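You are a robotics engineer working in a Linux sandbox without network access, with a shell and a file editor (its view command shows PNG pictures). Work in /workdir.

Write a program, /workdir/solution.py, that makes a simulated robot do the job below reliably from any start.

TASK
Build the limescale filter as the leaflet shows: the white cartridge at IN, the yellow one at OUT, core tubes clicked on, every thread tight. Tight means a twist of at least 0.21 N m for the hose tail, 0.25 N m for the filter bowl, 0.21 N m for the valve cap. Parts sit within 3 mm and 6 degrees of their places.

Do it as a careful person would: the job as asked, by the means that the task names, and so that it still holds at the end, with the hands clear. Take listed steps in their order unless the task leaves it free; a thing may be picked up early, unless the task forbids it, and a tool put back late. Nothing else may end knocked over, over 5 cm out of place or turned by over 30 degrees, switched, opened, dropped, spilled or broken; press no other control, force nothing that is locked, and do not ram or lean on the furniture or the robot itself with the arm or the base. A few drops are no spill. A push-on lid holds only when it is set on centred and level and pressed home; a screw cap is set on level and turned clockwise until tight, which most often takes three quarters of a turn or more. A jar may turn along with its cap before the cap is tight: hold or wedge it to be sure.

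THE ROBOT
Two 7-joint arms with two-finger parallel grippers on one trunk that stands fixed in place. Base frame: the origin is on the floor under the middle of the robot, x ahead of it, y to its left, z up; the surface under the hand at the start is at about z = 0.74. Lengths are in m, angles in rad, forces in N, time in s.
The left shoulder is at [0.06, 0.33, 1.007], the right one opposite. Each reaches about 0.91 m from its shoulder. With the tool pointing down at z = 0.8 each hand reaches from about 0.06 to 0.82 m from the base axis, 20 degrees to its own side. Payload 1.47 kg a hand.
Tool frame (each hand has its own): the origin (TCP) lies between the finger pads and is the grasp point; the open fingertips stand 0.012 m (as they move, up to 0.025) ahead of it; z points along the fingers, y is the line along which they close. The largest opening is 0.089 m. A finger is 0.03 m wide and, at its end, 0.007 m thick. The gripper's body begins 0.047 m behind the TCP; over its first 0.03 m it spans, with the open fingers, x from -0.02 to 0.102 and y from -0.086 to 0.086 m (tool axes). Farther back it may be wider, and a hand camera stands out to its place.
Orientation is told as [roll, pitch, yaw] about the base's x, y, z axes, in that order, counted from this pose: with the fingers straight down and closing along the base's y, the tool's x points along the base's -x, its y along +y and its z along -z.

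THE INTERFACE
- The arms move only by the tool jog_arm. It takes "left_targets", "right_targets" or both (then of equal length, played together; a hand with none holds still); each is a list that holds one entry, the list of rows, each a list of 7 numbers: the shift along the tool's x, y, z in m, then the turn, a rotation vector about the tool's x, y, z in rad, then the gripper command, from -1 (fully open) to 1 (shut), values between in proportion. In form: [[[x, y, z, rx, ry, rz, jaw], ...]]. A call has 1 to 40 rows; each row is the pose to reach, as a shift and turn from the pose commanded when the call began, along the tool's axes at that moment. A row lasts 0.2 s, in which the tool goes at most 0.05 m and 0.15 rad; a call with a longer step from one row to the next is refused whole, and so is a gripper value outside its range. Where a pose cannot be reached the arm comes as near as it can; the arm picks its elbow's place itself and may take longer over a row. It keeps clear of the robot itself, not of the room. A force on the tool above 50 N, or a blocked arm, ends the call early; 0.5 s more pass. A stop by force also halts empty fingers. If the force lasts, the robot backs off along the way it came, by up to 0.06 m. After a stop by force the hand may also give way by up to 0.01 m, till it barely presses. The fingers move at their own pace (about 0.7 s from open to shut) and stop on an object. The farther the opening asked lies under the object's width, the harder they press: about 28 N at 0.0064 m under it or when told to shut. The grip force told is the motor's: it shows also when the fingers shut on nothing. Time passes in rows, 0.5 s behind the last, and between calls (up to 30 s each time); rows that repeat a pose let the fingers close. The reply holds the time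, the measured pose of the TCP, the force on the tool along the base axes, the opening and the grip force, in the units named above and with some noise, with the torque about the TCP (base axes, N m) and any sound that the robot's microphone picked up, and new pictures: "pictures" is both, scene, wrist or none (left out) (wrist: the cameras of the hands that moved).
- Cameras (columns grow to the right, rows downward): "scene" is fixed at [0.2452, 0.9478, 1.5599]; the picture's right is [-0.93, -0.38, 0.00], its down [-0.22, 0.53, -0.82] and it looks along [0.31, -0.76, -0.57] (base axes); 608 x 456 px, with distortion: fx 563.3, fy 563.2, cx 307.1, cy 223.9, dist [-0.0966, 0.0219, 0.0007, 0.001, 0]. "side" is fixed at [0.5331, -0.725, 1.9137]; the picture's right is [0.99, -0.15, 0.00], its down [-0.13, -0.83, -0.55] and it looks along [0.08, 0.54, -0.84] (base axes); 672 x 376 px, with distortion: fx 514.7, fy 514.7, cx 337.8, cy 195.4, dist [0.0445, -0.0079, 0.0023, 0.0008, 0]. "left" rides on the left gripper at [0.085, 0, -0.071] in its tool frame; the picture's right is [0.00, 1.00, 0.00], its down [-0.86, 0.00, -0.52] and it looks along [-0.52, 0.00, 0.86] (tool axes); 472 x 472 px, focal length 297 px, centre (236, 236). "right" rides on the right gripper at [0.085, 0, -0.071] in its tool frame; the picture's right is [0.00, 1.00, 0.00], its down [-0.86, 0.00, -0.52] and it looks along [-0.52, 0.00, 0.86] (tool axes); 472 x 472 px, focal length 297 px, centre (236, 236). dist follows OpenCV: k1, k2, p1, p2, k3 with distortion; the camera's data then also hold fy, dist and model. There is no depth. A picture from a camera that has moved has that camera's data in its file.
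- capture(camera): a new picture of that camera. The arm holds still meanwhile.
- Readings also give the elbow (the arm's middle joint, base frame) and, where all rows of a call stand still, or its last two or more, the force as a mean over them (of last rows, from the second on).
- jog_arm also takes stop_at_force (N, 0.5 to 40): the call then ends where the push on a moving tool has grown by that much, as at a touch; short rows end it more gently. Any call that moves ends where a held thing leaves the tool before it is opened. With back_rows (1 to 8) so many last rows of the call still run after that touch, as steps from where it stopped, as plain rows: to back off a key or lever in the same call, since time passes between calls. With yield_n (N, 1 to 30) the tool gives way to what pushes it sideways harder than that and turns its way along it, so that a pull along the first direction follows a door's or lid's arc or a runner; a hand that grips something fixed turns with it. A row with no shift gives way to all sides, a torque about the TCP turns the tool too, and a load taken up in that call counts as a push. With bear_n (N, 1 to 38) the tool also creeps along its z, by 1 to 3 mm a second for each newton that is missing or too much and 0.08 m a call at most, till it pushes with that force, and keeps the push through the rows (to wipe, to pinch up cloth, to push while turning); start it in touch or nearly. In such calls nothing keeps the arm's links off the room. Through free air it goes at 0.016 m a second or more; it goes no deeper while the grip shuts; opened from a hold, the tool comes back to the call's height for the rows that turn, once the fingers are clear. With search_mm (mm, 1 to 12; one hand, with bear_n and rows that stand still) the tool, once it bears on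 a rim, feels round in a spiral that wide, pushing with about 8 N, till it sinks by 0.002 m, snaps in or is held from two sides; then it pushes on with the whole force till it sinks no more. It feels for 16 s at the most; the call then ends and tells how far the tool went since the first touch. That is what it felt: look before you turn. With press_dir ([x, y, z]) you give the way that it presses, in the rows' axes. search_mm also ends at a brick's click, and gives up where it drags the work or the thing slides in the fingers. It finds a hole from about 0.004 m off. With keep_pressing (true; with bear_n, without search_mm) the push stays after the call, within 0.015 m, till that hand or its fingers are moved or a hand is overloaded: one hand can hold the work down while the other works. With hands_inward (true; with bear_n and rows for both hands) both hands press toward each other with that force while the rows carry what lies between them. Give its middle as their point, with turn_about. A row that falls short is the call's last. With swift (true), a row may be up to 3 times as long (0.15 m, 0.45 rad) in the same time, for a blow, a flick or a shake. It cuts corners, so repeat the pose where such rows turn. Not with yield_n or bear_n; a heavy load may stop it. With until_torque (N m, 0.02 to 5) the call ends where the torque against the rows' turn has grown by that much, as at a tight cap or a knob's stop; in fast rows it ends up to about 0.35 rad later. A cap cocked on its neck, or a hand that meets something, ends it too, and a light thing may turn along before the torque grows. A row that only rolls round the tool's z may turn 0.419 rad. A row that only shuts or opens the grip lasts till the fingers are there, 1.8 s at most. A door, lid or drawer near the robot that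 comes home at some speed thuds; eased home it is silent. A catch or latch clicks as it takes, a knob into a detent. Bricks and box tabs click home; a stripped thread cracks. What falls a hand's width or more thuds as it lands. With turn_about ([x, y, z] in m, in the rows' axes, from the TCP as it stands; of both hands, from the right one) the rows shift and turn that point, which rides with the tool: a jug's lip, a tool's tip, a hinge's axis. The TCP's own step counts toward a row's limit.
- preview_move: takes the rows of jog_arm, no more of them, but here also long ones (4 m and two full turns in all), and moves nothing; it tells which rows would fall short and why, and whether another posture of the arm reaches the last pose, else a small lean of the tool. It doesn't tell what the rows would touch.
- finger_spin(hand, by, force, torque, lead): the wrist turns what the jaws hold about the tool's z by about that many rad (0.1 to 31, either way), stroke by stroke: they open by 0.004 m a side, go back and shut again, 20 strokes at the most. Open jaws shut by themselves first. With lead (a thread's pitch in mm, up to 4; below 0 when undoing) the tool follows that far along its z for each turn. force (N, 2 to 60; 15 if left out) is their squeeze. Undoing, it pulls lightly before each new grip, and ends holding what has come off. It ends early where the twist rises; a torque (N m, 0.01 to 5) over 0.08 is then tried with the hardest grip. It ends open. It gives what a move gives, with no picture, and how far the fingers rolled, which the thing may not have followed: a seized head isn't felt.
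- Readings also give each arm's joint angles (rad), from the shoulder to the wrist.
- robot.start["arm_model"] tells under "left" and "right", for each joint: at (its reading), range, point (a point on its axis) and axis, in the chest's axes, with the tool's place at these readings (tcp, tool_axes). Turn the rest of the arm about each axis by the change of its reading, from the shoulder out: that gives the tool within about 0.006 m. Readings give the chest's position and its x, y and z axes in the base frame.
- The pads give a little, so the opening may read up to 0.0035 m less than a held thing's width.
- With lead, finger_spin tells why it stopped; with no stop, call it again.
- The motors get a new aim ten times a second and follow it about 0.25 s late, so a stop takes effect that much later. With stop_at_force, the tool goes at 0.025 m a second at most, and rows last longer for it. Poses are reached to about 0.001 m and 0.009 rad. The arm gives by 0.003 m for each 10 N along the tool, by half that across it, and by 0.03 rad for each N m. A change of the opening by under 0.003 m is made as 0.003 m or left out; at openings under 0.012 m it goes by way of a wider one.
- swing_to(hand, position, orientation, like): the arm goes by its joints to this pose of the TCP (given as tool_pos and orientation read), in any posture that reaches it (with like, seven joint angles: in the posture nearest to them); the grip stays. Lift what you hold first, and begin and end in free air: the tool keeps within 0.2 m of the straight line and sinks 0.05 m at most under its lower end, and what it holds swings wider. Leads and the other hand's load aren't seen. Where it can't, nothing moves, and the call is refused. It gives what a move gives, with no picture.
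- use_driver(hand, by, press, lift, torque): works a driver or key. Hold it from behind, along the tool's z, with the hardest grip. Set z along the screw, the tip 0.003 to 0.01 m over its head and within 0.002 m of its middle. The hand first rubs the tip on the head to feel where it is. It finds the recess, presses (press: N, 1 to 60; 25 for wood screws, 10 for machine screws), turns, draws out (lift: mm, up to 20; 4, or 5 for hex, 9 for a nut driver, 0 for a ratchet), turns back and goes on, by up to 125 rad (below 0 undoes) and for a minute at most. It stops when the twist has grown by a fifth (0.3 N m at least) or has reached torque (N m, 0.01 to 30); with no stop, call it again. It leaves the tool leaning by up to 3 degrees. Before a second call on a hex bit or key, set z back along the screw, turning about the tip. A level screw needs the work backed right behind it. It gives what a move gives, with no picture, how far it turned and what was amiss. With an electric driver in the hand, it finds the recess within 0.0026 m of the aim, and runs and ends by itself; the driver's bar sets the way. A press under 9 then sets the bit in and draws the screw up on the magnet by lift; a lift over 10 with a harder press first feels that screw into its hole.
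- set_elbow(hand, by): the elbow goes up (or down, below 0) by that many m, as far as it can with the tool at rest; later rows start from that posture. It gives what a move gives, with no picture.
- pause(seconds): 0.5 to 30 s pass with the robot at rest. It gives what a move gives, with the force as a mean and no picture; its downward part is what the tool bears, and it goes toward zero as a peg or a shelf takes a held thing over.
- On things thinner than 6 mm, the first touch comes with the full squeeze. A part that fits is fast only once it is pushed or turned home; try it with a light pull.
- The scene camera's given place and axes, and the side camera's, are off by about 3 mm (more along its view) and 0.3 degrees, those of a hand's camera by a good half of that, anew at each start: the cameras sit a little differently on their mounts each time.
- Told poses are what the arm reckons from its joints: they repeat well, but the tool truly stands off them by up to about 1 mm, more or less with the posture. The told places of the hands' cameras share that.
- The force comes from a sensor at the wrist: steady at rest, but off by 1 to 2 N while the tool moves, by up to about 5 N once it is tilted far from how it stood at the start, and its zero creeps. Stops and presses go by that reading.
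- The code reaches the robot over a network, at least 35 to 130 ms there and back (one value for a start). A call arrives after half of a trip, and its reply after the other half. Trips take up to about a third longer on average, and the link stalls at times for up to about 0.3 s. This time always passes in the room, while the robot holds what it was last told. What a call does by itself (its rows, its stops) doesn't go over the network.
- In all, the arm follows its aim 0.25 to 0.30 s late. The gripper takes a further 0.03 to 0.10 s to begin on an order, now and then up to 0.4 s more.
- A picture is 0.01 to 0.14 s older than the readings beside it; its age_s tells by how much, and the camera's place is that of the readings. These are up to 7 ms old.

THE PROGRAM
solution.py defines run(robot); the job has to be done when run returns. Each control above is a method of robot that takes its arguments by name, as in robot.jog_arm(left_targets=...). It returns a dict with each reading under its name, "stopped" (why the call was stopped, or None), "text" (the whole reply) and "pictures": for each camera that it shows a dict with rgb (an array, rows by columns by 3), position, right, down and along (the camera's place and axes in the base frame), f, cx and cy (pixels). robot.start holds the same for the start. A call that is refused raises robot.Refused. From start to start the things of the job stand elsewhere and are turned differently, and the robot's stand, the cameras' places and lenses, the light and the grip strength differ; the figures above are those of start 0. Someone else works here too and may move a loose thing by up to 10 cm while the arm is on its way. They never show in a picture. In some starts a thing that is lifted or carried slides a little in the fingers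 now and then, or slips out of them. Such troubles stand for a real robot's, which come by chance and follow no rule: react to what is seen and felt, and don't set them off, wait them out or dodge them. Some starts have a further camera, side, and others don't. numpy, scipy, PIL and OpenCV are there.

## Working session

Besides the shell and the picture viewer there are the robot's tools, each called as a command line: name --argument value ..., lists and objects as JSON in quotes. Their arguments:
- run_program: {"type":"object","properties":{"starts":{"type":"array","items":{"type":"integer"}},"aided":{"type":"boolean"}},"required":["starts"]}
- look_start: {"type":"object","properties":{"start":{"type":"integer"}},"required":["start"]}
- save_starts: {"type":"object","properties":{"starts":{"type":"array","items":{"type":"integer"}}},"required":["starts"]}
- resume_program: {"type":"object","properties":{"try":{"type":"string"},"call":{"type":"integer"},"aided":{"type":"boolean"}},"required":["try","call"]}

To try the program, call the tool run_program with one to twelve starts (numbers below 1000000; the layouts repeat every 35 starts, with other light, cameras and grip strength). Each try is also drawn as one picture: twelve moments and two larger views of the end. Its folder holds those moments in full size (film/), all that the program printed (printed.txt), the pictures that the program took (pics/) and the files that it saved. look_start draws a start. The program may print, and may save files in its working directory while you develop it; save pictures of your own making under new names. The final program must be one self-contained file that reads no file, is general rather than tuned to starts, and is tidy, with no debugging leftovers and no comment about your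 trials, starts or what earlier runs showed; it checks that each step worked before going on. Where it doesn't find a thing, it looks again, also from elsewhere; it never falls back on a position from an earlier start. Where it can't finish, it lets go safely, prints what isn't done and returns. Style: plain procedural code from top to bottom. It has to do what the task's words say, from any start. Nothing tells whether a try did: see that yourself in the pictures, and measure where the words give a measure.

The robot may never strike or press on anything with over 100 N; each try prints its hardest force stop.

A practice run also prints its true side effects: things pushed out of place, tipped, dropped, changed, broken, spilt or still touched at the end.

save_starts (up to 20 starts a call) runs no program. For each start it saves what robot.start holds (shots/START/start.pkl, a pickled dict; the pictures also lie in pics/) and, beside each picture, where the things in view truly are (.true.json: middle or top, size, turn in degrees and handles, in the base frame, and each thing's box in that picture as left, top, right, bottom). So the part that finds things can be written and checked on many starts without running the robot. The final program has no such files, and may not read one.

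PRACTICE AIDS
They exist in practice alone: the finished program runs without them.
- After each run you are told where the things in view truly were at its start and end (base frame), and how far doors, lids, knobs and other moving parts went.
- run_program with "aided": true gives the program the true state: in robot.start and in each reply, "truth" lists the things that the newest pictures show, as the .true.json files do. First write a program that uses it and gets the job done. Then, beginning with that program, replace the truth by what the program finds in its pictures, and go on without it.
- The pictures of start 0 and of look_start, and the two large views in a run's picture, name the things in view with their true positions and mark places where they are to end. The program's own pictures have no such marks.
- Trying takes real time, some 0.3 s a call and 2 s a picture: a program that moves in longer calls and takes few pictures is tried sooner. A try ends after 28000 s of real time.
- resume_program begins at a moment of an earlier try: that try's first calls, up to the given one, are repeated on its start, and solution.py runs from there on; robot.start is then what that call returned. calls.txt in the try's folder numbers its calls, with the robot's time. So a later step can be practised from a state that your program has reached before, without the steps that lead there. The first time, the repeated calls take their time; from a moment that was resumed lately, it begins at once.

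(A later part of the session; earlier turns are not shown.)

```bash
cd /workdir; cat src/a_head.py src/b_see.py
```

```text
"""Builds the limescale filter as its leaflet shows.

The hand cameras find the head and the parts by colour and outline. Parts that lie, lean or are out of
reach are first stood up on the bare table. Then each is set on the head in the leaflet's order, and
each step is checked by sight and by feel. Units are m, rad, N and N m, in the robot's base frame.
"""
from collections import namedtuple
from contextlib import suppress
from functools import cache
from itertools import product
from types import SimpleNamespace

import cv2
import numpy as np
from scipy import ndimage
from scipy.spatial.transform import Rotation

# ---------------------------------------------------------------- the work

TABLE, MAT, BLOCK = 0.740, 0.747, 0.781  # heights of the table, the mat and the head's top
STICKS = 0.008  # the gaskets lie ready on sticks of this height

# Each part as stacked cylinders: radius, bottom, top, colour. The first one is the easiest to see.
SHAPE = {
    'valve': [(0.0059, 0, 0.024, 'red')],
    'strainer': [(0.008, 0.018, 0.023, 'warm'), (0.0077, 0, 0.018, 'grey')],
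    'cap': [(0.014, 0, 0.025, 'white')],
    'tail': [(0.0156, 0, 0.0244, 'warm'), (0.0059, 0.0244, 0.049, 'warm')],
    'gasket': [(0.028, 0, 0.004, 'red')],
    'tube': [(0.007, 0, 0.075, 'white')],
    'white cartridge': [(0.0173, 0, 0.064, 'white')],
    'yellow cartridge': [(0.0173, 0, 0.064, 'warm')],
    'ring': [(0.020, 0, 0.012, 'green')],
    'bowl': [(0.026, 0.014, 0.079, 'glass'), (0.0275, 0, 0.014, 'blue')],
}
# The radius of the opening at the foot and at the top.
BORES = {'cap': (0.0105, 0), 'tail': (0.0128, 0.004), 'gasket': (0.02245, 0.02245), 'tube': (0.0035, 0),
         'white cartridge': (0.0073, 0.0073), 'yellow cartridge': (0.0073, 0.0073), 'ring': (0.00745, 0.00745)}
EITHER_WAY_UP = ('valve', 'gasket', 'white cartridge', 'yellow cartridge', 'ring')
LENGTH = {kind: max(solid[2] for solid in shape) for kind, shape in SHAPE.items()}
RADIUS = {kind: max(solid[0] for solid in shape) for kind, shape in SHAPE.items()}

# The head's sockets, with x from IN to OUT: x, y, outer radius, inner radius, height of the rim.
SOCKET = {
    'IN port': (-0.1176, 0, 0.0124, 0.00824, 0.792),
    'OUT port': (0.1176, 0, 0.0124, 0.00824, 0.792),
    'valve port': (0, -0.0298, 0.01025, 0.00635, 0.792),
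    'IN neck': (-0.0519, 0, 0.0218, 0.018, 0.7965),
    'OUT neck': (0.0519, 0, 0.0218, 0.018, 0.7965),
}
BLOCK_SIDES = (-0.137, 0.137, -0.0455, 0.0375)
PLATE_SIDES = (-0.145, 0.145, -0.058, 0.050)
MOST_PULL = 0.044  # the head is never slid further than this from its place

# How each part is fitted.
#   grip: the radius at which the pads hold it, and from where to where along it
#   tips: how high the fingertips are above its foot in the straight grip
#   gates: the heights at which its foot has to be lined up on the way down
#   stop, seat: the height of its foot where it first comes to rest, and in the end
#   rights_itself: the lean from which it safely drops onto its foot
Fitting = namedtuple('Fitting', 'grip tips gates stop seat rights_itself')
FITTING = {
    'valve': Fitting((0.0059, 0.001, 0.023), 0.014, [0.792], BLOCK, BLOCK, 0.21),
    'strainer': Fitting((0.008, 0.001, 0.023), 0.014, [0.792], BLOCK, BLOCK, 0.28),
    'cap': Fitting((0.014, 0.001, 0.024), 0.007, [0.805], 0.7875, 0.782, 0.35),
    'tail': Fitting((0.0156, 0.001, 0.024), 0.007, [0.804], 0.7875, 0.782, 0.42),
    'gasket': Fitting(None, 0.0012, [0.800], 0.7965, BLOCK, 0),
    'tube': Fitting((0.007, 0.002, 0.073), 0.045, [0.7935], 0.7825, BLOCK, 0),
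    'white cartridge': Fitting((0.0173, 0.002, 0.062), 0.036, [0.856], BLOCK, BLOCK, 0.07),
    'yellow cartridge': Fitting((0.0173, 0.002, 0.062), 0.036, [0.856], BLOCK, BLOCK, 0.07),
    'ring': Fitting((0.020, 0.001, 0.011), 0.002, [0.856], 0.845, 0.845, 0.35),
    'bowl': Fitting((0.026, 0.018, 0.076), 0.045, [0.857, 0.7965], 0.794, 0.785, 0.14),
}

# Threads: the pitch in mm, and the twist that the task calls tight.
THREAD = {'cap': (1.8, 0.21), 'tail': (1.8, 0.21), 'bowl': (3.0, 0.25)}

# The leaflet's steps.
STEPS = [
    ('valve', 'valve port'), ('strainer', 'IN port'), ('strainer', 'OUT port'),
    ('cap', 'valve port'), ('tail', 'IN port'), ('tail', 'OUT port'),
    ('gasket', 'IN neck'), ('gasket', 'OUT neck'), ('tube', 'IN neck'), ('tube', 'OUT neck'),
    ('white cartridge', 'IN neck'), ('yellow cartridge', 'OUT neck'),
    ('ring', 'IN neck'), ('ring', 'OUT neck'), ('bowl', 'IN neck'), ('bowl', 'OUT neck'),
]

# ---------------------------------------------------------------- the robot

SIDE = {'left': 1, 'right': -1}
WIDEST = 0.089
CAMERA = np.array([0.085, 0, -0.071])  # in the tool frame
LOOKING_OUT, LOOKING_BACK = 0.3, 2.6  # how far the last joint is wound when the camera looks that way
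UP = np.array([0.0, 0.0, 1.0])
FINGERS_DOWN = np.diag([-1.0, 1.0, -1.0])

# The top view in which things are searched for and the way is planned: corner, cell size, cells.
CORNER, CELL, GRID = np.array([0.2, -0.62]), 0.002, (380, 680)

# What the program knows: the robot's last reply, its cameras, and where things are.
now = SimpleNamespace()


class Trouble(Exception):
    """A step did not go as it should."""


class ArmTrouble(Trouble):
    """An arm did not go where it was sent."""


# ---------------------------------------------------------------- geometry


def unit(vector):
    return vector / (np.linalg.norm(vector, axis=-1, keepdims=True) + 1e-12)


def turn(rotation_vector):
    return cv2.Rodrigues(np.asarray(rotation_vector, float))[0]


def ramp(value, low, high):
    return np.clip((value - low) / (high - low), 0, 1)


def direction(yaw, tilt):
    return np.array([np.cos(yaw) * np.sin(tilt), np.sin(yaw) * np.sin(tilt), np.cos(tilt)])


def tilt_of(axis):
    return float(np.arccos(np.clip(axis[2], -1, 1)))


def across(axis):
    """Two unit vectors square to the axis and to each other; the first is level."""
    x, y, z = axis
    level = np.hypot(x, y)
    c, s = (x / level, y / level) if level > 1e-6 else (1.0, 0.0)
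    return np.array([[-s, c, 0.0], [-z * c, -z * s, level]])


def spokes(count):
    angles = np.arange(count) * 2 * np.pi / count
    return np.column_stack([np.cos(angles), np.sin(angles)])


SPOKES = spokes(16)


def new_part(kind, middle, axis=UP):
    """A part by its middle and the direction from its foot to its top."""
    return SimpleNamespace(kind=kind, middle=np.array(middle, float), axis=unit(np.array(axis, float)))


def foot_of(part):
    return part.middle - part.axis * LENGTH[part.kind] / 2


def rims(part):
    """The points of both rims of each of the part's cylinders."""
    around, foot = SPOKES @ across(part.axis), foot_of(part)
    return np.array([np.vstack([foot + low * part.axis + radius * around, foot + high * part.axis + radius * around])
                     for radius, low, high, _ in SHAPE[part.kind]])


def on_head(points, head):
    """Takes points from the head's own frame to the base frame. A head is x, y and yaw."""
    return np.asarray(points, float) @ turn(head[2] * UP).T + [head[0], head[1], 0]


def spot_of(socket, head):
    """The point on the floor under a socket."""
    return on_head([*SOCKET[socket][:2], 0], head)


def box(xs, ys, zs):
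    return np.array(list(product(xs, ys, zs)), float)


def head_solids(head):
    """The head as convex solids, each a set of points."""
    solids = [box(PLATE_SIDES[:2], PLATE_SIDES[2:], [MAT, MAT + 0.002]),
              box(BLOCK_SIDES[:2], BLOCK_SIDES[2:], [MAT, BLOCK])]
    for x, y, radius, _, top in SOCKET.values():
        solids.append(np.array([[x + radius * c, y + radius * s, z] for c, s in SPOKES for z in (BLOCK, top)]))
    return [on_head(solid, head) for solid in solids]


def tip_length(gap):
    """How far the fingertips stand ahead of the TCP: they swing forward as they close."""
    return np.sqrt(0.055 ** 2 - (gap / 2 - 0.009) ** 2) - 0.030


def finger_solids(gap):
    """Both fingers and their links in the tool frame, as convex solids."""
    tip, pad = tip_length(gap), gap / 2
    finger = np.vstack([box([-0.0145, 0.0145], [pad, pad + 0.007], [tip, tip - 0.040]),
                        box([-0.009, 0.009], [pad + 0.014], [tip - 0.010, tip - 0.040])])
    link = np.vstack([box([-0.014, 0.014], [pad, pad + 0.021], [tip - 0.038]),
                      box([-0.014, 0.014], [0.012, max(pad + 0.042, 0.062)], [-0.060])])
    return [solid * [1, side, 1] for solid in (finger, link) for side in (1, -1)]


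# ---------------------------------------------------------------- pictures


def aim(view, error):
    """Sets the camera's place and axes from the told ones and the error of its mount."""
    eye, axes = view.told
    view.eye, view.axes = eye + axes @ error[:3], axes @ turn(error[3:])


def project(view, points):
    local = (points - view.eye) @ view.axes
    return view.centre + view.focal * local[..., :2] / np.maximum(local[..., 2:], 0.005)


def fill(image, pixels, value):
    """Paints the convex hull of these pixel positions."""
    corners = np.round(np.clip(pixels, -3000, 3000) * 8).astype(np.int32)
    cv2.fillConvexPoly(image, cv2.convexHull(corners), value, cv2.LINE_8, 3)


def covered(view, solids, margin):
    """The pixels that these solids cover, and those within the margin."""
    image = np.zeros(view.image.shape[:2], np.uint8)
    for solid in solids:
        if ((solid - view.eye) @ view.axes[:, 2]).max() > 0.01:
            fill(image, project(view, solid), 1)
    return cv2.dilate(image, np.ones((2 * margin + 1,) * 2, np.uint8)) > 0


def colours(rgb, hand, clear, height):
    """For each colour of the job, how much each pixel has it, from 0 to 1, in a picture taken from this height."""
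    image = cv2.GaussianBlur(rgb.astype(np.float32) / 255, (0, 0), 0.8)
    red, green, blue = cv2.split(image)
    table = (green > 1.03 * red) & (green > 1.1 * blue) & (green < 1.5 * blue) & (green > 0.25)
    if table.sum() > 15000:
        seen = np.median(image[table][::20], axis=0)
        now.balance[hand] = (np.array([0.78, 1.0, 0.81]) * seen[1] / seen).astype(np.float32)
    image = image * (1 + (now.balance[hand] - 1) * ramp(green, 1.0, 0.6)[..., None]) + 0.02  # highlights stay white
    hue, saturation, value = cv2.split(cv2.cvtColor(image, cv2.COLOR_RGB2HSV))
    hue = (hue + 40) % 360 - 40

    def hued(low, high, soft):
        return ramp(hue, low - soft, low + soft) * ramp(hue, high + soft, high - soft)

    leafy = hued(85, 165, 10) * ramp(saturation, 0.08, 0.15)
    plain = ramp(saturation, 0.36, 0.24) * (1 - leafy)
    # Brightness counts against that of the mat nearby; the table is about twice as bright.
    least = image.min(axis=2)
    level, ground = (least / (1 + 0.8 * leafy))[4::8, 4::8], (clear & (saturation < 0.35))[4::8, 4::8]
    level = np.where(ground, level, np.percentile(level[ground], 40) if ground.any() else 0.3)
    level = cv2.blur(ndimage.percentile_filter(level, 35, 15).astype(np.float32), (5, 5))
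    gain = least / cv2.resize(np.clip(level, 0.17, 0.42), least.shape[::-1])
    lit = value * (cv2.blur(leafy, (121, 121)) + 0.1) / (cv2.blur(leafy * value, (121, 121)) + 0.05)
    warm = hued(16, 66, 5) * ramp(saturation, 0.22, 0.42) * ramp(value, 0.08, 0.14)
    nearby = (int(7.5 / max(height - MAT - 0.03, 0.1)),) * 2
    glint = ramp(value, 0.89, 0.95) * (1 - leafy) * ramp(cv2.blur(warm, nearby), 0.04, 0.12)
    tint = {
        'red': hued(-22, 14, 4) * ramp(saturation, 0.3, 0.5) * ramp(value, 0.08, 0.14),
        'warm': np.maximum(warm, 0.8 * glint),
        'green': leafy * np.maximum(ramp(saturation, 0.27, 0.36) * ramp(lit, 0.7, 0.9), ramp(lit, 1.15, 1.3)),
        'blue': hued(200, 245, 6) * ramp(saturation, 0.38, 0.52),
        'glass': np.maximum(hued(170, 240, 10) * ramp(saturation, 0.07, 0.14), 0.6 * plain * ramp(gain, 1.5, 2)),
        'white': plain * ramp(gain, 1.15, 1.7),
        'grey': plain * np.maximum(ramp(gain, 1.1, 1.4), ramp(cv2.blur(leafy, (31, 31)), 0.2, 0.4)),
        'mat': plain * ramp(gain, 1.6, 1.3),
        'table': leafy,
        'any': np.ones_like(gain),
    }
    return {name: np.asarray(share, np.float32) for name, share in tint.items()}


def make_view(hand, picture, position, rotation, gap):
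    """A hand camera's picture with its geometry, its colours and the pixels that the fingers leave clear."""
    left, _, right = np.linalg.svd(np.column_stack([picture['right'], picture['down'], picture['along']]))
    view = SimpleNamespace(hand=hand, told=(np.array(picture['position']), left @ right), focal=picture['f'],
                           centre=np.array([picture['cx'], picture['cy']]) - 0.5, tool=(position, rotation),
                           image=cv2.GaussianBlur(picture['rgb'].astype(np.float32), (0, 0), 0.6))
    aim(view, now.mount_error[hand])
    view.clear = ~covered(view, [position + solid @ rotation.T for solid in finger_solids(gap)], 3)
    view.clear[-22:] = False
    view.tint = colours(picture['rgb'], hand, view.clear, view.eye[2])
    view.free = view.clear.astype(np.float32)
    return view


def hide(views, solids):
    """Leaves out of the views what these solids cover."""
    for view in views:
        view.free = (view.clear & ~covered(view, solids, 2)).astype(np.float32)


def from_above(views, colour, height):
    """The share of the views that show the colour at each cell of the grid at this height."""
    total, count = np.zeros(GRID, np.float32), np.zeros(GRID, np.float32)
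    for view in views:
        lens = np.array([[view.focal, 0, view.centre[0]], [0, view.focal, view.centre[1]], [0, 0, 1]])
        plane = np.column_stack([[0, CELL, 0], [CELL, 0, 0], np.append(CORNER, height) - view.eye])
        for target, image in (total, view.tint[colour] * view.free), (count, view.free):
            target += cv2.warpPerspective(image, lens @ view.axes.T @ plane, GRID[::-1],
                                          flags=cv2.INTER_LINEAR | cv2.WARP_INVERSE_MAP)
    return total / np.maximum(count, 0.5)


def cells_of(points):
    """Row and column of the grid under each point."""
    cells = np.round((np.asarray(points)[..., :2] - CORNER) / CELL).astype(int)
    return np.clip(cells[..., 0], 0, GRID[0] - 1), np.clip(cells[..., 1], 0, GRID[1] - 1)


def fill_grid(grid, points, value):
    fill(grid, ((points[:, :2] - CORNER) / CELL)[:, ::-1], value)


def disc(radius):
    size = int(round(radius / CELL))
    return cv2.getStructuringElement(cv2.MORPH_ELLIPSE, (2 * size + 1,) * 2)


def climb(score, start, steps, halvings):
    """Pattern search for the values with the best score."""
    best, steps = np.array(start, float), np.array(steps, float)
    top = score(best)
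    for _ in range(halvings):
        for _ in range(6):
            before = top
            for index, sign in product(np.flatnonzero(steps), (1, -1)):
                trial = best.copy()
                trial[index] += sign * steps[index]
                value = score(trial)
                if value > top:
                    best, top = trial, value
< truncated lines 335-540 >
...t lies within so many mm around the middle."""
    scale = view.focal / max((middle - view.eye) @ view.axes[:, 2], 0.01) / 1000
    corner = project(view, middle) - scale * half
    return cv2.warpAffine(image, np.array([[scale, 0, corner[0]], [0, scale, corner[1]]]), (2 * half + 1,) * 2,
                          flags=cv2.INTER_LINEAR | cv2.WARP_INVERSE_MAP)


def patch_size(kind):
    return int(1150 * np.hypot(RADIUS[kind], LENGTH[kind] / 2)) + 6


def stencils(part, view):
    """In a patch around the part: the pixels of each of its cylinders, and a band around them all."""
    shape, half, foot = SHAPE[part.kind], patch_size(part.kind), foot_of(part)
    label, height = np.zeros((2 * half + 1,) * 2, np.uint8), (view.eye - foot) @ part.axis
    pixels = to_patch(view, part.middle, rims(part)) + half
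    for index in sorted(range(len(shape)), key=lambda i: -abs(shape[i][1] + shape[i][2] - 2 * height)):
        fill(label, pixels[index], index + 1)
    bore = BORES.get(part.kind, (0, 0))[int(height > 0)]
    if bore and not 0 < height < LENGTH[part.kind]:
        hole = foot + part.axis * LENGTH[part.kind] * (height > 0) + bore * SPOKES @ across(part.axis)
        fill(label, to_patch(view, part.middle, hole) + half, 0 if part.kind == 'gasket' else 9)
    band = (cv2.dilate(label, np.ones((9, 9), np.uint8)) > 0) & (label == 0)
    return [(label == index + 1).astype(np.float32) for index in range(len(shape))], band.astype(np.float32)


def likeness(part, views):
    """How well the part's colours fill its outline and stop there (1 at best), and in how many views."""
    half, total, count = patch_size(part.kind), 0.0, 0.0
    for view in views:
        insides, band = stencils(part, view)
        free, value, weights = patch(view, part.middle, half, view.free), 0.0, 1e-6
        for inside, (_, _, _, colour) in zip(insides, SHAPE[part.kind]):
            tint = patch(view, part.middle, half, view.tint[colour]) * free
            area = np.vdot(inside, free)
            weight = area ** 0.5 * (0.5 if colour == 'grey' else 1)
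            value += weight * (np.vdot(inside, tint) / (area + 1) - np.vdot(band, tint) / (np.vdot(band, free) + 1))
            weights += weight
        share = (np.vdot(sum(insides), free) / (sum(insides).sum() + 1)) ** 2
        total, count = total + share * value / weights, count + share
    return float(total / (count + 0.05)), float(count)


def views_of(part, views, count):
    """The nearest views that show the part."""
    nearest = sorted(views, key=lambda view: np.linalg.norm(view.eye - part.middle))
    return [view for view in nearest if is_free(view, project(view, rims(part)[0])).mean() > 0.6][:count]


def scan(poses, views, span):
    """Each pose shifted by up to span mm on the level to where it explains the most; the best come first."""
    kind, middle = poses[0].kind, poses[0].middle
    shifts = box(*[np.arange(-span, span + 1, 1 + span // 15) / 1000] * 2, [0])
    half, play = patch_size(kind), int(1.3 * span) + 16
    colours_of_kind = [solid[3] for solid in SHAPE[kind]]
    scores = np.zeros((len(poses), len(shifts)))
    for view in views:
        evidence = {colour: patch(view, middle, half + play, (view.tint[colour] - 0.4) * view.free)
                    for colour in colours_of_kind}
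        for score, part in zip(scores, poses):
            insides, band = stencils(part, view)
            band *= 600 * RADIUS[kind] * LENGTH[kind] * 1000 / (band.sum() + 1) / len(insides)
            match = sum(cv2.matchTemplate(evidence[colour], inside - band, cv2.TM_CCORR)
                        * (0.4 if colour == 'grey' else 1) for inside, colour in zip(insides, colours_of_kind))
            spots = (to_patch(view, middle, part.middle + shifts) + play).astype(np.float32)
            score += cv2.remap(match, spots[None], None, cv2.INTER_LINEAR, borderMode=cv2.BORDER_REPLICATE)[0]
    order = np.argsort(-scores.max(axis=1))
    return [new_part(kind, poses[i].middle + shifts[scores[i].argmax()], poses[i].axis) for i in order]


def resting(kind, place, axis, raised=0):
    """A part that rests at this place in this attitude, so far above the floor."""
    part = new_part(kind, [place[0], place[1], 0], axis)
    points = rims(part).reshape(-1, 3)
    part.middle[2] = (now.floor[cells_of(points)] - points[:, 2]).max() + raised
    return part


def attitudes(kind):
    """The directions in which a part's axis may come to rest."""
    if kind in ('gasket', 'ring'):
        return [UP]
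    ends = 1 if kind in EITHER_WAY_UP else 2
    tilts = [np.pi / 2] + [1.92] * (kind == 'tail')
    return [UP, -UP][:ends] + [direction(yaw, tilt) for yaw in np.arange(8 * ends) * np.pi / 8 for tilt in tilts]


def colour_match(kind, views, height):
    """For each cell, how well the views agree on the kind's first colour at this height, over about its width."""
    radius, _, _, colour = SHAPE[kind][0]
    outer = disc(radius + 0.008).astype(np.float32)
    distance = CELL * np.hypot(*(np.indices(outer.shape) - len(outer) // 2))
    inner = ((distance <= radius) & (distance >= (kind == 'gasket') * 0.022)).astype(np.float32)
    kernel = inner / inner.sum() - 1.2 * (outer - inner) / (outer - inner).sum()
    return cv2.filter2D(from_above(views, colour, height) ** 1.5, -1, kernel) * now.area


def peaks(match, count):
    cells = np.argwhere((match == cv2.dilate(match, disc(0.022))) & (match > 0.04))
    return sorted(map(tuple, cells), key=lambda cell: -match[cell])[:count]


def resting_seeds(kind, views, count):
    """Places where such a part may stand or lie on the floor."""
    radius, low, high, _ = SHAPE[kind][0]
    base = (TABLE + MAT) / 2
    heights = [0.014] if kind == 'gasket' else [0.8 * low + 0.2 * high, high]
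    standing = np.mean([colour_match(kind, views, base + height) for height in heights], axis=0)
    match = np.maximum(standing, colour_match(kind, views, base + min(radius, high)))
    return [CORNER + CELL * np.array(cell) for cell in peaks(match, count)]


def fallen_seeds(kind, views, count):
    """Points at any height where such a part may have come to rest."""
    heights = np.arange(MAT, 0.83, 0.008)
    matches = np.array([colour_match(kind, views, height) for height in heights])
    return [np.append(CORNER + CELL * np.array(cell), heights[matches[:, cell[0], cell[1]].argmax()])
            for cell in peaks(matches.max(axis=0), count)]


def open_at_top(part, views):
    """Whether the pictures show the dark opening of a cap or tube at the end that is taken for its top."""
    bore, around, evidence = BORES[part.kind][0], SPOKES @ across(part.axis), 0.0
    shade = 0.3 if part.kind == 'cap' else 0.2  # a closed end may be this much darker than its rim
    for view, end in product(views, (-1, 1)):
        centre = part.middle + end * part.axis * LENGTH[part.kind] / 2
        facing = end * unit(view.eye - centre) @ part.axis
        pixels = project(view, centre + np.array([0.6 * bore * around, (bore + RADIUS[part.kind]) / 2 * around]))
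        if facing > max(0.3, 0.002 / bore) and is_free(view, pixels[1]).all():
            inside, wall = cv2.remap(view.image, pixels.astype(np.float32), None, cv2.INTER_LINEAR).mean(axis=2)
            evidence += end * facing * (np.clip(1 - np.median(inside / (wall + 1)), 0, 2.5 * shade) - shade)
            now.ends = getattr(now, 'ends', []) + [(end, round(facing, 2), round(1 - np.median(inside / (wall + 1)), 2))]  #D
    return evidence > 0.03


def sharpen(part, views, free=False):
    """The part fitted to the edges, and its merit by colour and edges together; a free part is not on the floor."""
    uneven = free or np.ptp(now.floor[cells_of(part.middle + 1.3 * (rims(part) - part.middle))]) > 0.001
    tilt = 0.1 if free or 0.7 < tilt_of(part.axis) < 2.5 or (uneven and part.kind == 'ring') else 0.002
    pitch = 0.003 if not uneven and len(SHAPE[part.kind]) == 1 and abs(part.axis[2]) < 0.02 else tilt
    part, share = fit_part(part, views, [0.002, 0.002, 0.001 if uneven else 0.0002], [pitch, pitch, tilt])
    if part.kind in ('cap', 'tube') and open_at_top(part, views):
        part, share = fit_part(new_part(part.kind, part.middle, -part.axis), views, [0.001, 0.001, 0.0001], [0.002] * 3)
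    return part, likeness(part, views)[0] + 0.5 * share - 0.1 * (part.axis[2] < -0.7)


def resting_pose(kind, place, views, span):
    """The likeliest pose of such a part on the floor within span mm of the place, and its merit."""
    views, guesses = views_of(resting(kind, place, UP), views, 5), [((resting(kind, place, UP), 0.0), 0)]
    for raised in (0, STICKS) if kind == 'gasket' else (0,):
        poses = scan([resting(kind, place, axis, raised) for axis in attitudes(kind)], views, span)[:4]
        if max(likeness(part, views)[0] for part in poses) > 0.15:
            poses = scan([resting(kind, part.middle, part.axis, raised) for part in poses], views, 6)[:3]
            guesses += [(sharpen(part, views), bonus) for part, bonus in zip(poses, (0.08, 0.03, 0))]
    return max(guesses, key=lambda guess: guess[0][1] + guess[1])[0]


def fallen_pose(kind, point, views):
    """The likeliest pose of such a part near the point in any attitude, and its merit, a little less for that."""
    _, low, high, _ = SHAPE[kind][0]
    views, guesses = views_of(new_part(kind, point), views, 4), [(new_part(kind, point), 0.0)]
    axes = [direction(2 * np.pi * step / count, ring * np.pi / 6)
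            for ring, count in enumerate([1, 6, 12, 16, 12, 6, 1][:4 if kind in EITHER_WAY_UP else 7])
            for step in range(count)]

    def moved(part, changes):
        return new_part(kind, part.middle + changes[:3], part.axis + changes[3:] @ across(part.axis))

    poses = [new_part(kind, point + (LENGTH[kind] - low - high) / 2 * axis, axis) for axis in axes]
    for part in scan(poses, views, 28)[:4]:
        if likeness(part, views)[0] > 0.1:
            changes, _ = climb(lambda changes: likeness(moved(part, changes), views)[0], np.zeros(5),
                               [0.005] * 3 + [0.2] * 2, 3)
            seen, merit = sharpen(moved(part, changes), views, free=True)
            guesses.append((seen, merit - 0.1 - 30 * max(TABLE - 0.002 - rims(seen)[..., 2].min(), 0)))
    return max(guesses, key=lambda guess: guess[1])


def overlap(one, other):
    """Whether two parts would take up the same room."""
    steps = np.linspace(-1, 1, 7)[:, None]
    spines = [part.middle + steps * max(LENGTH[part.kind] / 2 - RADIUS[part.kind], 0) * part.axis
              for part in (one, other)]
    distance = np.linalg.norm(spines[0][:, None] - spines[1], axis=2).min()
    return distance < max(RADIUS[one.kind], RADIUS[other.kind]) + 0.003


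def solids_of(parts):
    return [solid for part in parts for solid in rims(part)]


def look_alikes(kind):
    """The pieces of the head that have colours like this kind's: its ports and the plate's rim, or all of it."""
    solids, (x0, x1, y0, y1) = head_solids(now.head), PLATE_SIDES
    strips = [box([x0, x1], [y0, BLOCK_SIDES[2]], [MAT]), box([x0, x1], [BLOCK_SIDES[3], y1], [MAT]),
              box([x0, BLOCK_SIDES[0]], [y0, y1], [MAT]), box([BLOCK_SIDES[1], x1], [y0, y1], [MAT])]
    return {'warm': solids[2:5], 'white': [on_head(strip, now.head) for strip in strips],
            'glass': solids}.get(SHAPE[kind][0][3], [])


def doubt(part):
    """What speaks against a part here: that the place looked like it from the first, or else that it has toppled."""
    if now.first_views:
        return max(likeness(part, views_of(part, now.first_views, 4))[0] - 0.1, 0)
    return 0.25 * (LENGTH[part.kind] > 0.06 and part.kind != 'bowl' and tilt_of(part.axis) > 0.7)


def gap_under(part, heights):
    """How far the part would float over what could bear it."""
    ends = rims(part).reshape(-1, 2, len(SPOKES), 3)
    points = np.concatenate([ends, ends.mean(axis=1, keepdims=True)], axis=1)
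    return (points[..., 2] - heights[cells_of(points)]).min()


def candidates(kind, views, known, count, fallen):
    """Poses and merits of so many things that may be parts of this kind, on the floor or fallen anywhere."""
    hide(views, head_solids(now.head) + solids_of(known))
    guesses = [resting_pose(kind, place, views, 28) for place in resting_seeds(kind, views, count)]
    if fallen:
        hide(views, look_alikes(kind) + solids_of(known))
        guesses += [fallen_pose(kind, point, views) for point in fallen_seeds(kind, views, count)]
    heights = cv2.dilate(height_map() - now.clutter.astype(np.float32), disc(0.008))
    return [(part, merit - doubt(part) - ramp(gap_under(part, heights), 0.01, 0.03))
            for part, merit in guesses if merit > 0.5]


def search_parts(kinds, views, known, least, fallen):
    """Finds parts of the listed kinds, other than the known ones; the clear ones then make way for the rest."""
    missing, found = list(kinds), []
    for enough, count in (0.95, 2), (0.75, 4), (0.55, 8):
        guesses = [guess for kind in sorted(set(missing)) if enough >= least for guess in
                   candidates(kind, views, known + found, count * missing.count(kind), fallen and count > 2)]
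        for part, merit in sorted(guesses, key=lambda guess: -guess[1]):
            if merit > enough and part.kind in missing and not any(overlap(part, other) for other in known + found):
                missing.remove(part.kind)
                found.append(part)
                part.sure = merit > 0.8 and len(views_of(part, views, 2)) == 2
                part.merit = merit  #D
        now.candidates = getattr(now, 'candidates', []) + guesses  #D
    return found


def map_ground(views, solids):
    """Maps the bare table, the floor's height, where parts may be, and how high other things may rise."""
    hide(views, solids)
    table, mat = from_above(views, 'table', TABLE), from_above(views, 'mat', MAT)
    now.bare = cv2.morphologyEx((table > 0.4).astype(np.uint8), cv2.MORPH_OPEN, disc(0.006))
    top, board = np.zeros(GRID, np.uint8), np.zeros(GRID, np.uint8)
    fill(top, cv2.findNonZero(now.bare)[:, 0], 1)
    labels, _ = ndimage.label(cv2.morphologyEx(top * (mat > 0.5), cv2.MORPH_OPEN, disc(0.004)))
    dark = labels == np.bincount(labels[labels > 0]).argmax()
    fill(board, cv2.boxPoints(cv2.minAreaRect(cv2.findNonZero(dark.astype(np.uint8)))), 1)
    board = cv2.dilate(board, disc(0.004))
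    now.floor = np.where(board, MAT, TABLE)
    now.bare[board > 0] = 0
    ground = board | now.bare
    now.inland = CELL * ndimage.distance_transform_edt(top)
    seen = from_above(views, 'any', TABLE) > 0.5
    unseen = ~seen & (now.inland > 0.03).any(axis=0)
    now.area = cv2.erode(top | unseen, disc(0.012)) * cv2.morphologyEx(ground | unseen, cv2.MORPH_CLOSE, disc(0.07))
    other = top * (1 - ground) * seen
    other = cv2.dilate(cv2.morphologyEx(other, cv2.MORPH_OPEN, disc(0.024)), disc(0.016)) * other
    now.clutter = 2.5 * CELL * ndimage.distance_transform_edt(1 - ground) * other
```

```bash
cd /workdir; sed -n 128,340p src/b_see.py
```

```text
                trial[index] += sign * steps[index]
                value = score(trial)
                if value > top:
                    best, top = trial, value
            if top < before + 0.003:
                break
        steps = steps / 2
    return best, top


# ---------------------------------------------------------------- fitting outlines to edges


def nearest_edges(view, pixels, normals, reach):
    """Along each normal, the offset in pixels of the likeliest edge, and how clear it is."""
    offsets = np.arange(-reach - 1, reach + 1.01, 0.5)
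    spots = (pixels[:, None] + offsets[:, None] * normals[:, None]).astype(np.float32)
    profile = cv2.remap(view.image, spots[..., 0], spots[..., 1], cv2.INTER_CUBIC, borderMode=cv2.BORDER_REPLICATE)
    slope, offsets = np.linalg.norm(profile[:, 2:] - profile[:, :-2], axis=2), offsets[2:-2]
    before, here, after = slope[:, :-2], slope[:, 1:-1], slope[:, 2:]
    merit = ((here >= before) & (here >= after)) * np.minimum(here, 60) * np.exp(-0.85 * (offsets / reach) ** 2)
    best = np.arange(len(pixels)), merit.argmax(axis=1)
    shift = 0.5 * (before - after)[best] / np.minimum((before - 2 * here + after)[best], -1e-6)
    return offsets[best[1]] + 0.5 * np.clip(shift, -1, 1), ramp(here[best], 3, 23) * (merit[best] > 0)


def is_free(view, pixels):
    rows, columns = view.free.shape
    column, row = np.round(np.clip(pixels, 0, [columns - 1, rows - 1])).astype(int).T
    return (view.free[row, column] > 0) & (pixels > 3).all(axis=1) & (pixels < [columns - 4, rows - 4]).all(axis=1)


def fit_edges(views, outline, spread, reaches):
    """The changes, each about as likely as its spread, that lay an outline on the pictures' edges.

    outline(changes, view) gives pixels, pixels a little further along the outline, and their weights.
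    Also returns the share of the outline in view that has an edge on it.
    """
    changes, spread = np.zeros(len(spread)), np.array(spread, float)
    for reach in reaches:
        gaps, slopes, weights, expected = [], [], [], 1e-6
        for view in views:
            pixels, further, weight = outline(changes, view)
            weight = weight * is_free(view, pixels)
            used = weight > 0
            if not used.any():
                continue
            normals = unit(further - pixels)[used, ::-1] * [1, -1]
            gap, clearness = nearest_edges(view, pixels[used], normals, reach)
            moves = [(outline(changes + step, view)[0] - pixels)[used] for step in np.diag(spread * 1e-3)]
            slopes.append((np.array(moves) * normals).sum(axis=2).T / 1e-3)
            gaps.append(gap)
            weights.append(weight[used] * clearness)
            expected += weight.sum()
        if not gaps:
            return changes, 0.0
        gaps, slopes, weights = np.concatenate(gaps), np.vstack(slopes), np.concatenate(weights)
        step = np.zeros(len(spread))
        for _ in range(6):
            trust = weights / (1 + ((slopes @ step - gaps) / (0.25 * reach + 0.1)) ** 2)
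            step = np.linalg.solve((slopes.T * trust) @ slopes + np.eye(len(spread)),
                                   (slopes.T * trust) @ gaps - changes / spread)
        changes = changes + step * spread
    return changes, float(weights[np.abs(slopes @ step - gaps) < 0.8].sum() / expected)


@cache
def circle(centre, radius, count=32):
    """Points of a level circle and its direction at each."""
    around = np.column_stack([spokes(count), np.zeros(count)])
    return np.array(centre) + radius * around, around[:, [1, 0, 2]] * [-1, 1, 0]


def line(start, end, count):
    start, end = np.array(start), np.array(end)
    return start + np.linspace(0.08, 0.92, count)[:, None] * (end - start), np.tile(unit(end - start), (count, 1))


def part_outline(part, view):
    """The part's rims and sides in the picture, with no weight where the part itself hides them."""
    foot, shape = foot_of(part), SHAPE[part.kind]
    height = (view.eye - foot) @ part.axis
    toward = view.eye - foot - height * part.axis
    distance = np.linalg.norm(toward) + 1e-9
    frame = np.array([toward / distance, np.cross(part.axis, toward / distance), part.axis])
    pieces = []
    for radius, low, high, colour in shape:
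        chamfer, rounding = min(0.0005, (high - low) / 8), 0.0015 * (colour == 'glass')
        x = min(radius / distance, 1) * radius
        y = np.sqrt(radius ** 2 - x ** 2)
        pieces += [circle((0, 0, low + chamfer), radius), circle((0, 0, high - chamfer), radius - rounding)]
        pieces += [line([x, side * y, low], [x, side * y, high], int((high - low) / 0.002) + 1) for side in (1, -1)]
    pieces += [circle((0, 0, z), bore) for z, bore in zip((0, LENGTH[part.kind]), BORES.get(part.kind, ())) if bore]
    points, along = (np.vstack(column) for column in zip(*pieces))
    rays, seen = np.array([distance, 0, height]) - points, np.ones(len(points))
    for radius, low, high, _ in shape:
        a, b = (rays[:, :2] ** 2).sum(axis=1) + 1e-12, (points[:, :2] * rays[:, :2]).sum(axis=1)
        square = b * b - a * ((points[:, :2] ** 2).sum(axis=1) - (radius - 2e-4) ** 2)
        root = np.sqrt(np.maximum(square, 0))
        ends = (np.array([[low + 6e-4], [high - 6e-4]]) - points[:, 2]) / (rays[:, 2] + 1e-12)
        enter = np.maximum(np.maximum((-b - root) / a, ends.min(axis=0)), 0)
        seen[(square > 0) & (enter < np.minimum((root - b) / a, ends.max(axis=0)))] = 0
    points = foot + points @ frame
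    return project(view, points), project(view, points + 1e-4 * along @ frame), seen


def fit_part(part, views, shift_spread, tilt_spread, reaches=(4, 3, 2, 1.5), frame=np.eye(3)):
    """The part, shifted and turned along the frame's axes onto the pictures' edges, and the share that fits."""
    def moved(changes):
        return new_part(part.kind, part.middle + frame @ changes[:3], turn(frame @ changes[3:]) @ part.axis)

    changes, share = fit_edges(views, lambda changes, view: part_outline(moved(changes), view),
                               [*shift_spread, *tilt_spread], reaches)
    return moved(changes), share


# ---------------------------------------------------------------- finding the head


def head_edges():
    """The head's rims and top edges in its own frame: points and directions."""
    pieces = []
    for name, (x, y, outer, inner, top) in SOCKET.items():
        pieces += [circle((x, y, top), outer), circle((x, y, top), inner)]
        if 'neck' in name:
            pieces.append(circle((x, y, 0.791), 0.00316, 12))
    x0, x1, y0, y1 = BLOCK_SIDES
    corners = [[x0, y0], [x1, y0], [x1, y1], [x0, y1], [x0, y0]]
    for start, end, count in zip(corners, corners[1:], (30, 10, 30, 10)):
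        pieces.append(line([*start, BLOCK - 0.0024], [*end, BLOCK - 0.0024], count))
    return [np.vstack(column) for column in zip(*pieces)]


HEAD_POINTS, HEAD_ALONG = head_edges()


def head_outline(head, view, socket=None):
    """The head's edges in the picture; with a socket, those near it count the most."""
    distance = np.linalg.norm(HEAD_POINTS[:, :2] - SOCKET[socket][:2], axis=1) if socket else np.zeros(len(HEAD_POINTS))
    return (project(view, on_head(HEAD_POINTS, head)), project(view, on_head(HEAD_POINTS + 1e-4 * HEAD_ALONG, head)),
            1 / (1 + (distance / 0.04) ** 2))


def fit_head(head, views, spread, reaches, socket=None):
    """The head laid on the pictures' edges, and the share of its outline that fits."""
    changes, share = fit_edges(views, lambda changes, view: head_outline(head + changes, view, socket),
                               [spread, spread, 6 * spread], reaches)
    return head + changes, share


def finger_outline(view):
    """The ends and the far edges of the wide open fingers' pads in the picture."""
    (point, axes), tip, far = view.tool, tip_length(WIDEST) - 0.0003, -0.0148
    pieces = [line([far, pad, tip], end, 10) for pad in (WIDEST / 2, -WIDEST / 2)
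              for end in ([0.012, pad, tip], [far, pad, tip - 0.025])]
    points, along = (np.vstack(column) @ axes.T for column in zip(*pieces))
    return project(view, point + points), project(view, point + points + 1e-4 * along), np.full(len(points), 0.3)


def fit_mount(head, views):
    """Learns from the head and the open fingers how one hand's camera sits on its mount; returns the head."""
    def outline(changes, view):
        aim(view, changes[4:])
        if view.free.all():
            return finger_outline(view)
        view.eye = view.eye + changes[3] * UP  # the hand's told height is a little off, too
        return head_outline(head + changes[:3], view)

    unmasked = [SimpleNamespace(**{**vars(view), 'free': np.ones_like(view.free)}) for view in views]
    changes, _ = fit_edges(views + unmasked, outline, [0.003, 0.003, 0.02, 0.001] + [0.002] * 3 + [0.003] * 3,
                           (8, 6, 5, 4, 3, 3, 2, 2, 1.5))
    now.sag = changes[3]  #D
    for view in views:
        now.mount_error[view.hand] = changes[4:]
        aim(view, changes[4:])
    return fit_head(head + changes[:3], views, 0.001, (2,))


def search_head(views):
    """The blue block with brass ports; the valve port, off its middle line, tells IN from OUT."""
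    hide(views, [])
    blue, brass = from_above(views, 'blue', BLOCK), from_above(views, 'warm', 0.790)
    brass = cv2.blur(brass, (9, 9))
    x0, x1, y0, y1 = BLOCK_SIDES
    inside = box(np.linspace(x0 + 0.004, x1 - 0.004, 24), np.linspace(y0 + 0.004, y1 - 0.004, 8), [0])
    outside = np.vstack([box(np.linspace(x0, x1, 24), [y0 - 0.02, y1 + 0.02], [0]),
                         box([x0 - 0.015, x1 + 0.015], np.linspace(y0, y1, 8), [0])])
    ports = [[x, y, 0] for name, (x, y, *_) in SOCKET.items() if 'port' in name]

    def score(head):
        return (blue[cells_of(on_head(inside, head))].mean() - blue[cells_of(on_head(outside, head))].mean()
                + brass[cells_of(on_head(ports, head))].mean())

    mass = cv2.GaussianBlur(blue, (0, 0), 0.05 / CELL)
    middle = CORNER + CELL * np.array(np.unravel_index(mass.argmax(), GRID))
    found = [climb(score, [*middle, yaw], [0.016, 0.016, 0.16], 5) for yaw in np.arange(12) * np.pi / 6]
    head, value = max(found, key=lambda result: result[1])
    return head if value > 0.6 else None


# ---------------------------------------------------------------- finding the parts


def to_patch(view, middle, points):
    """Where points show in a patch of the picture around the middle, in mm at the middle's distance."""
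    return (project(view, points) - project(view, middle)) * ((middle - view.eye) @ view.axes[:, 2]) / view.focal * 1000


def patch(view, middle, half, image):
    """The part of an image that lies within so many mm around the middle."""
    scale = view.focal / max((middle - view.eye) @ view.axes[:, 2], 0.01) / 1000
    corner = project(view, middle) - scale * half
    return cv2.warpAffine(image, np.array([[scale, 0, corner[0]], [0, scale, corner[1]]]), (2 * half + 1,) * 2,
```

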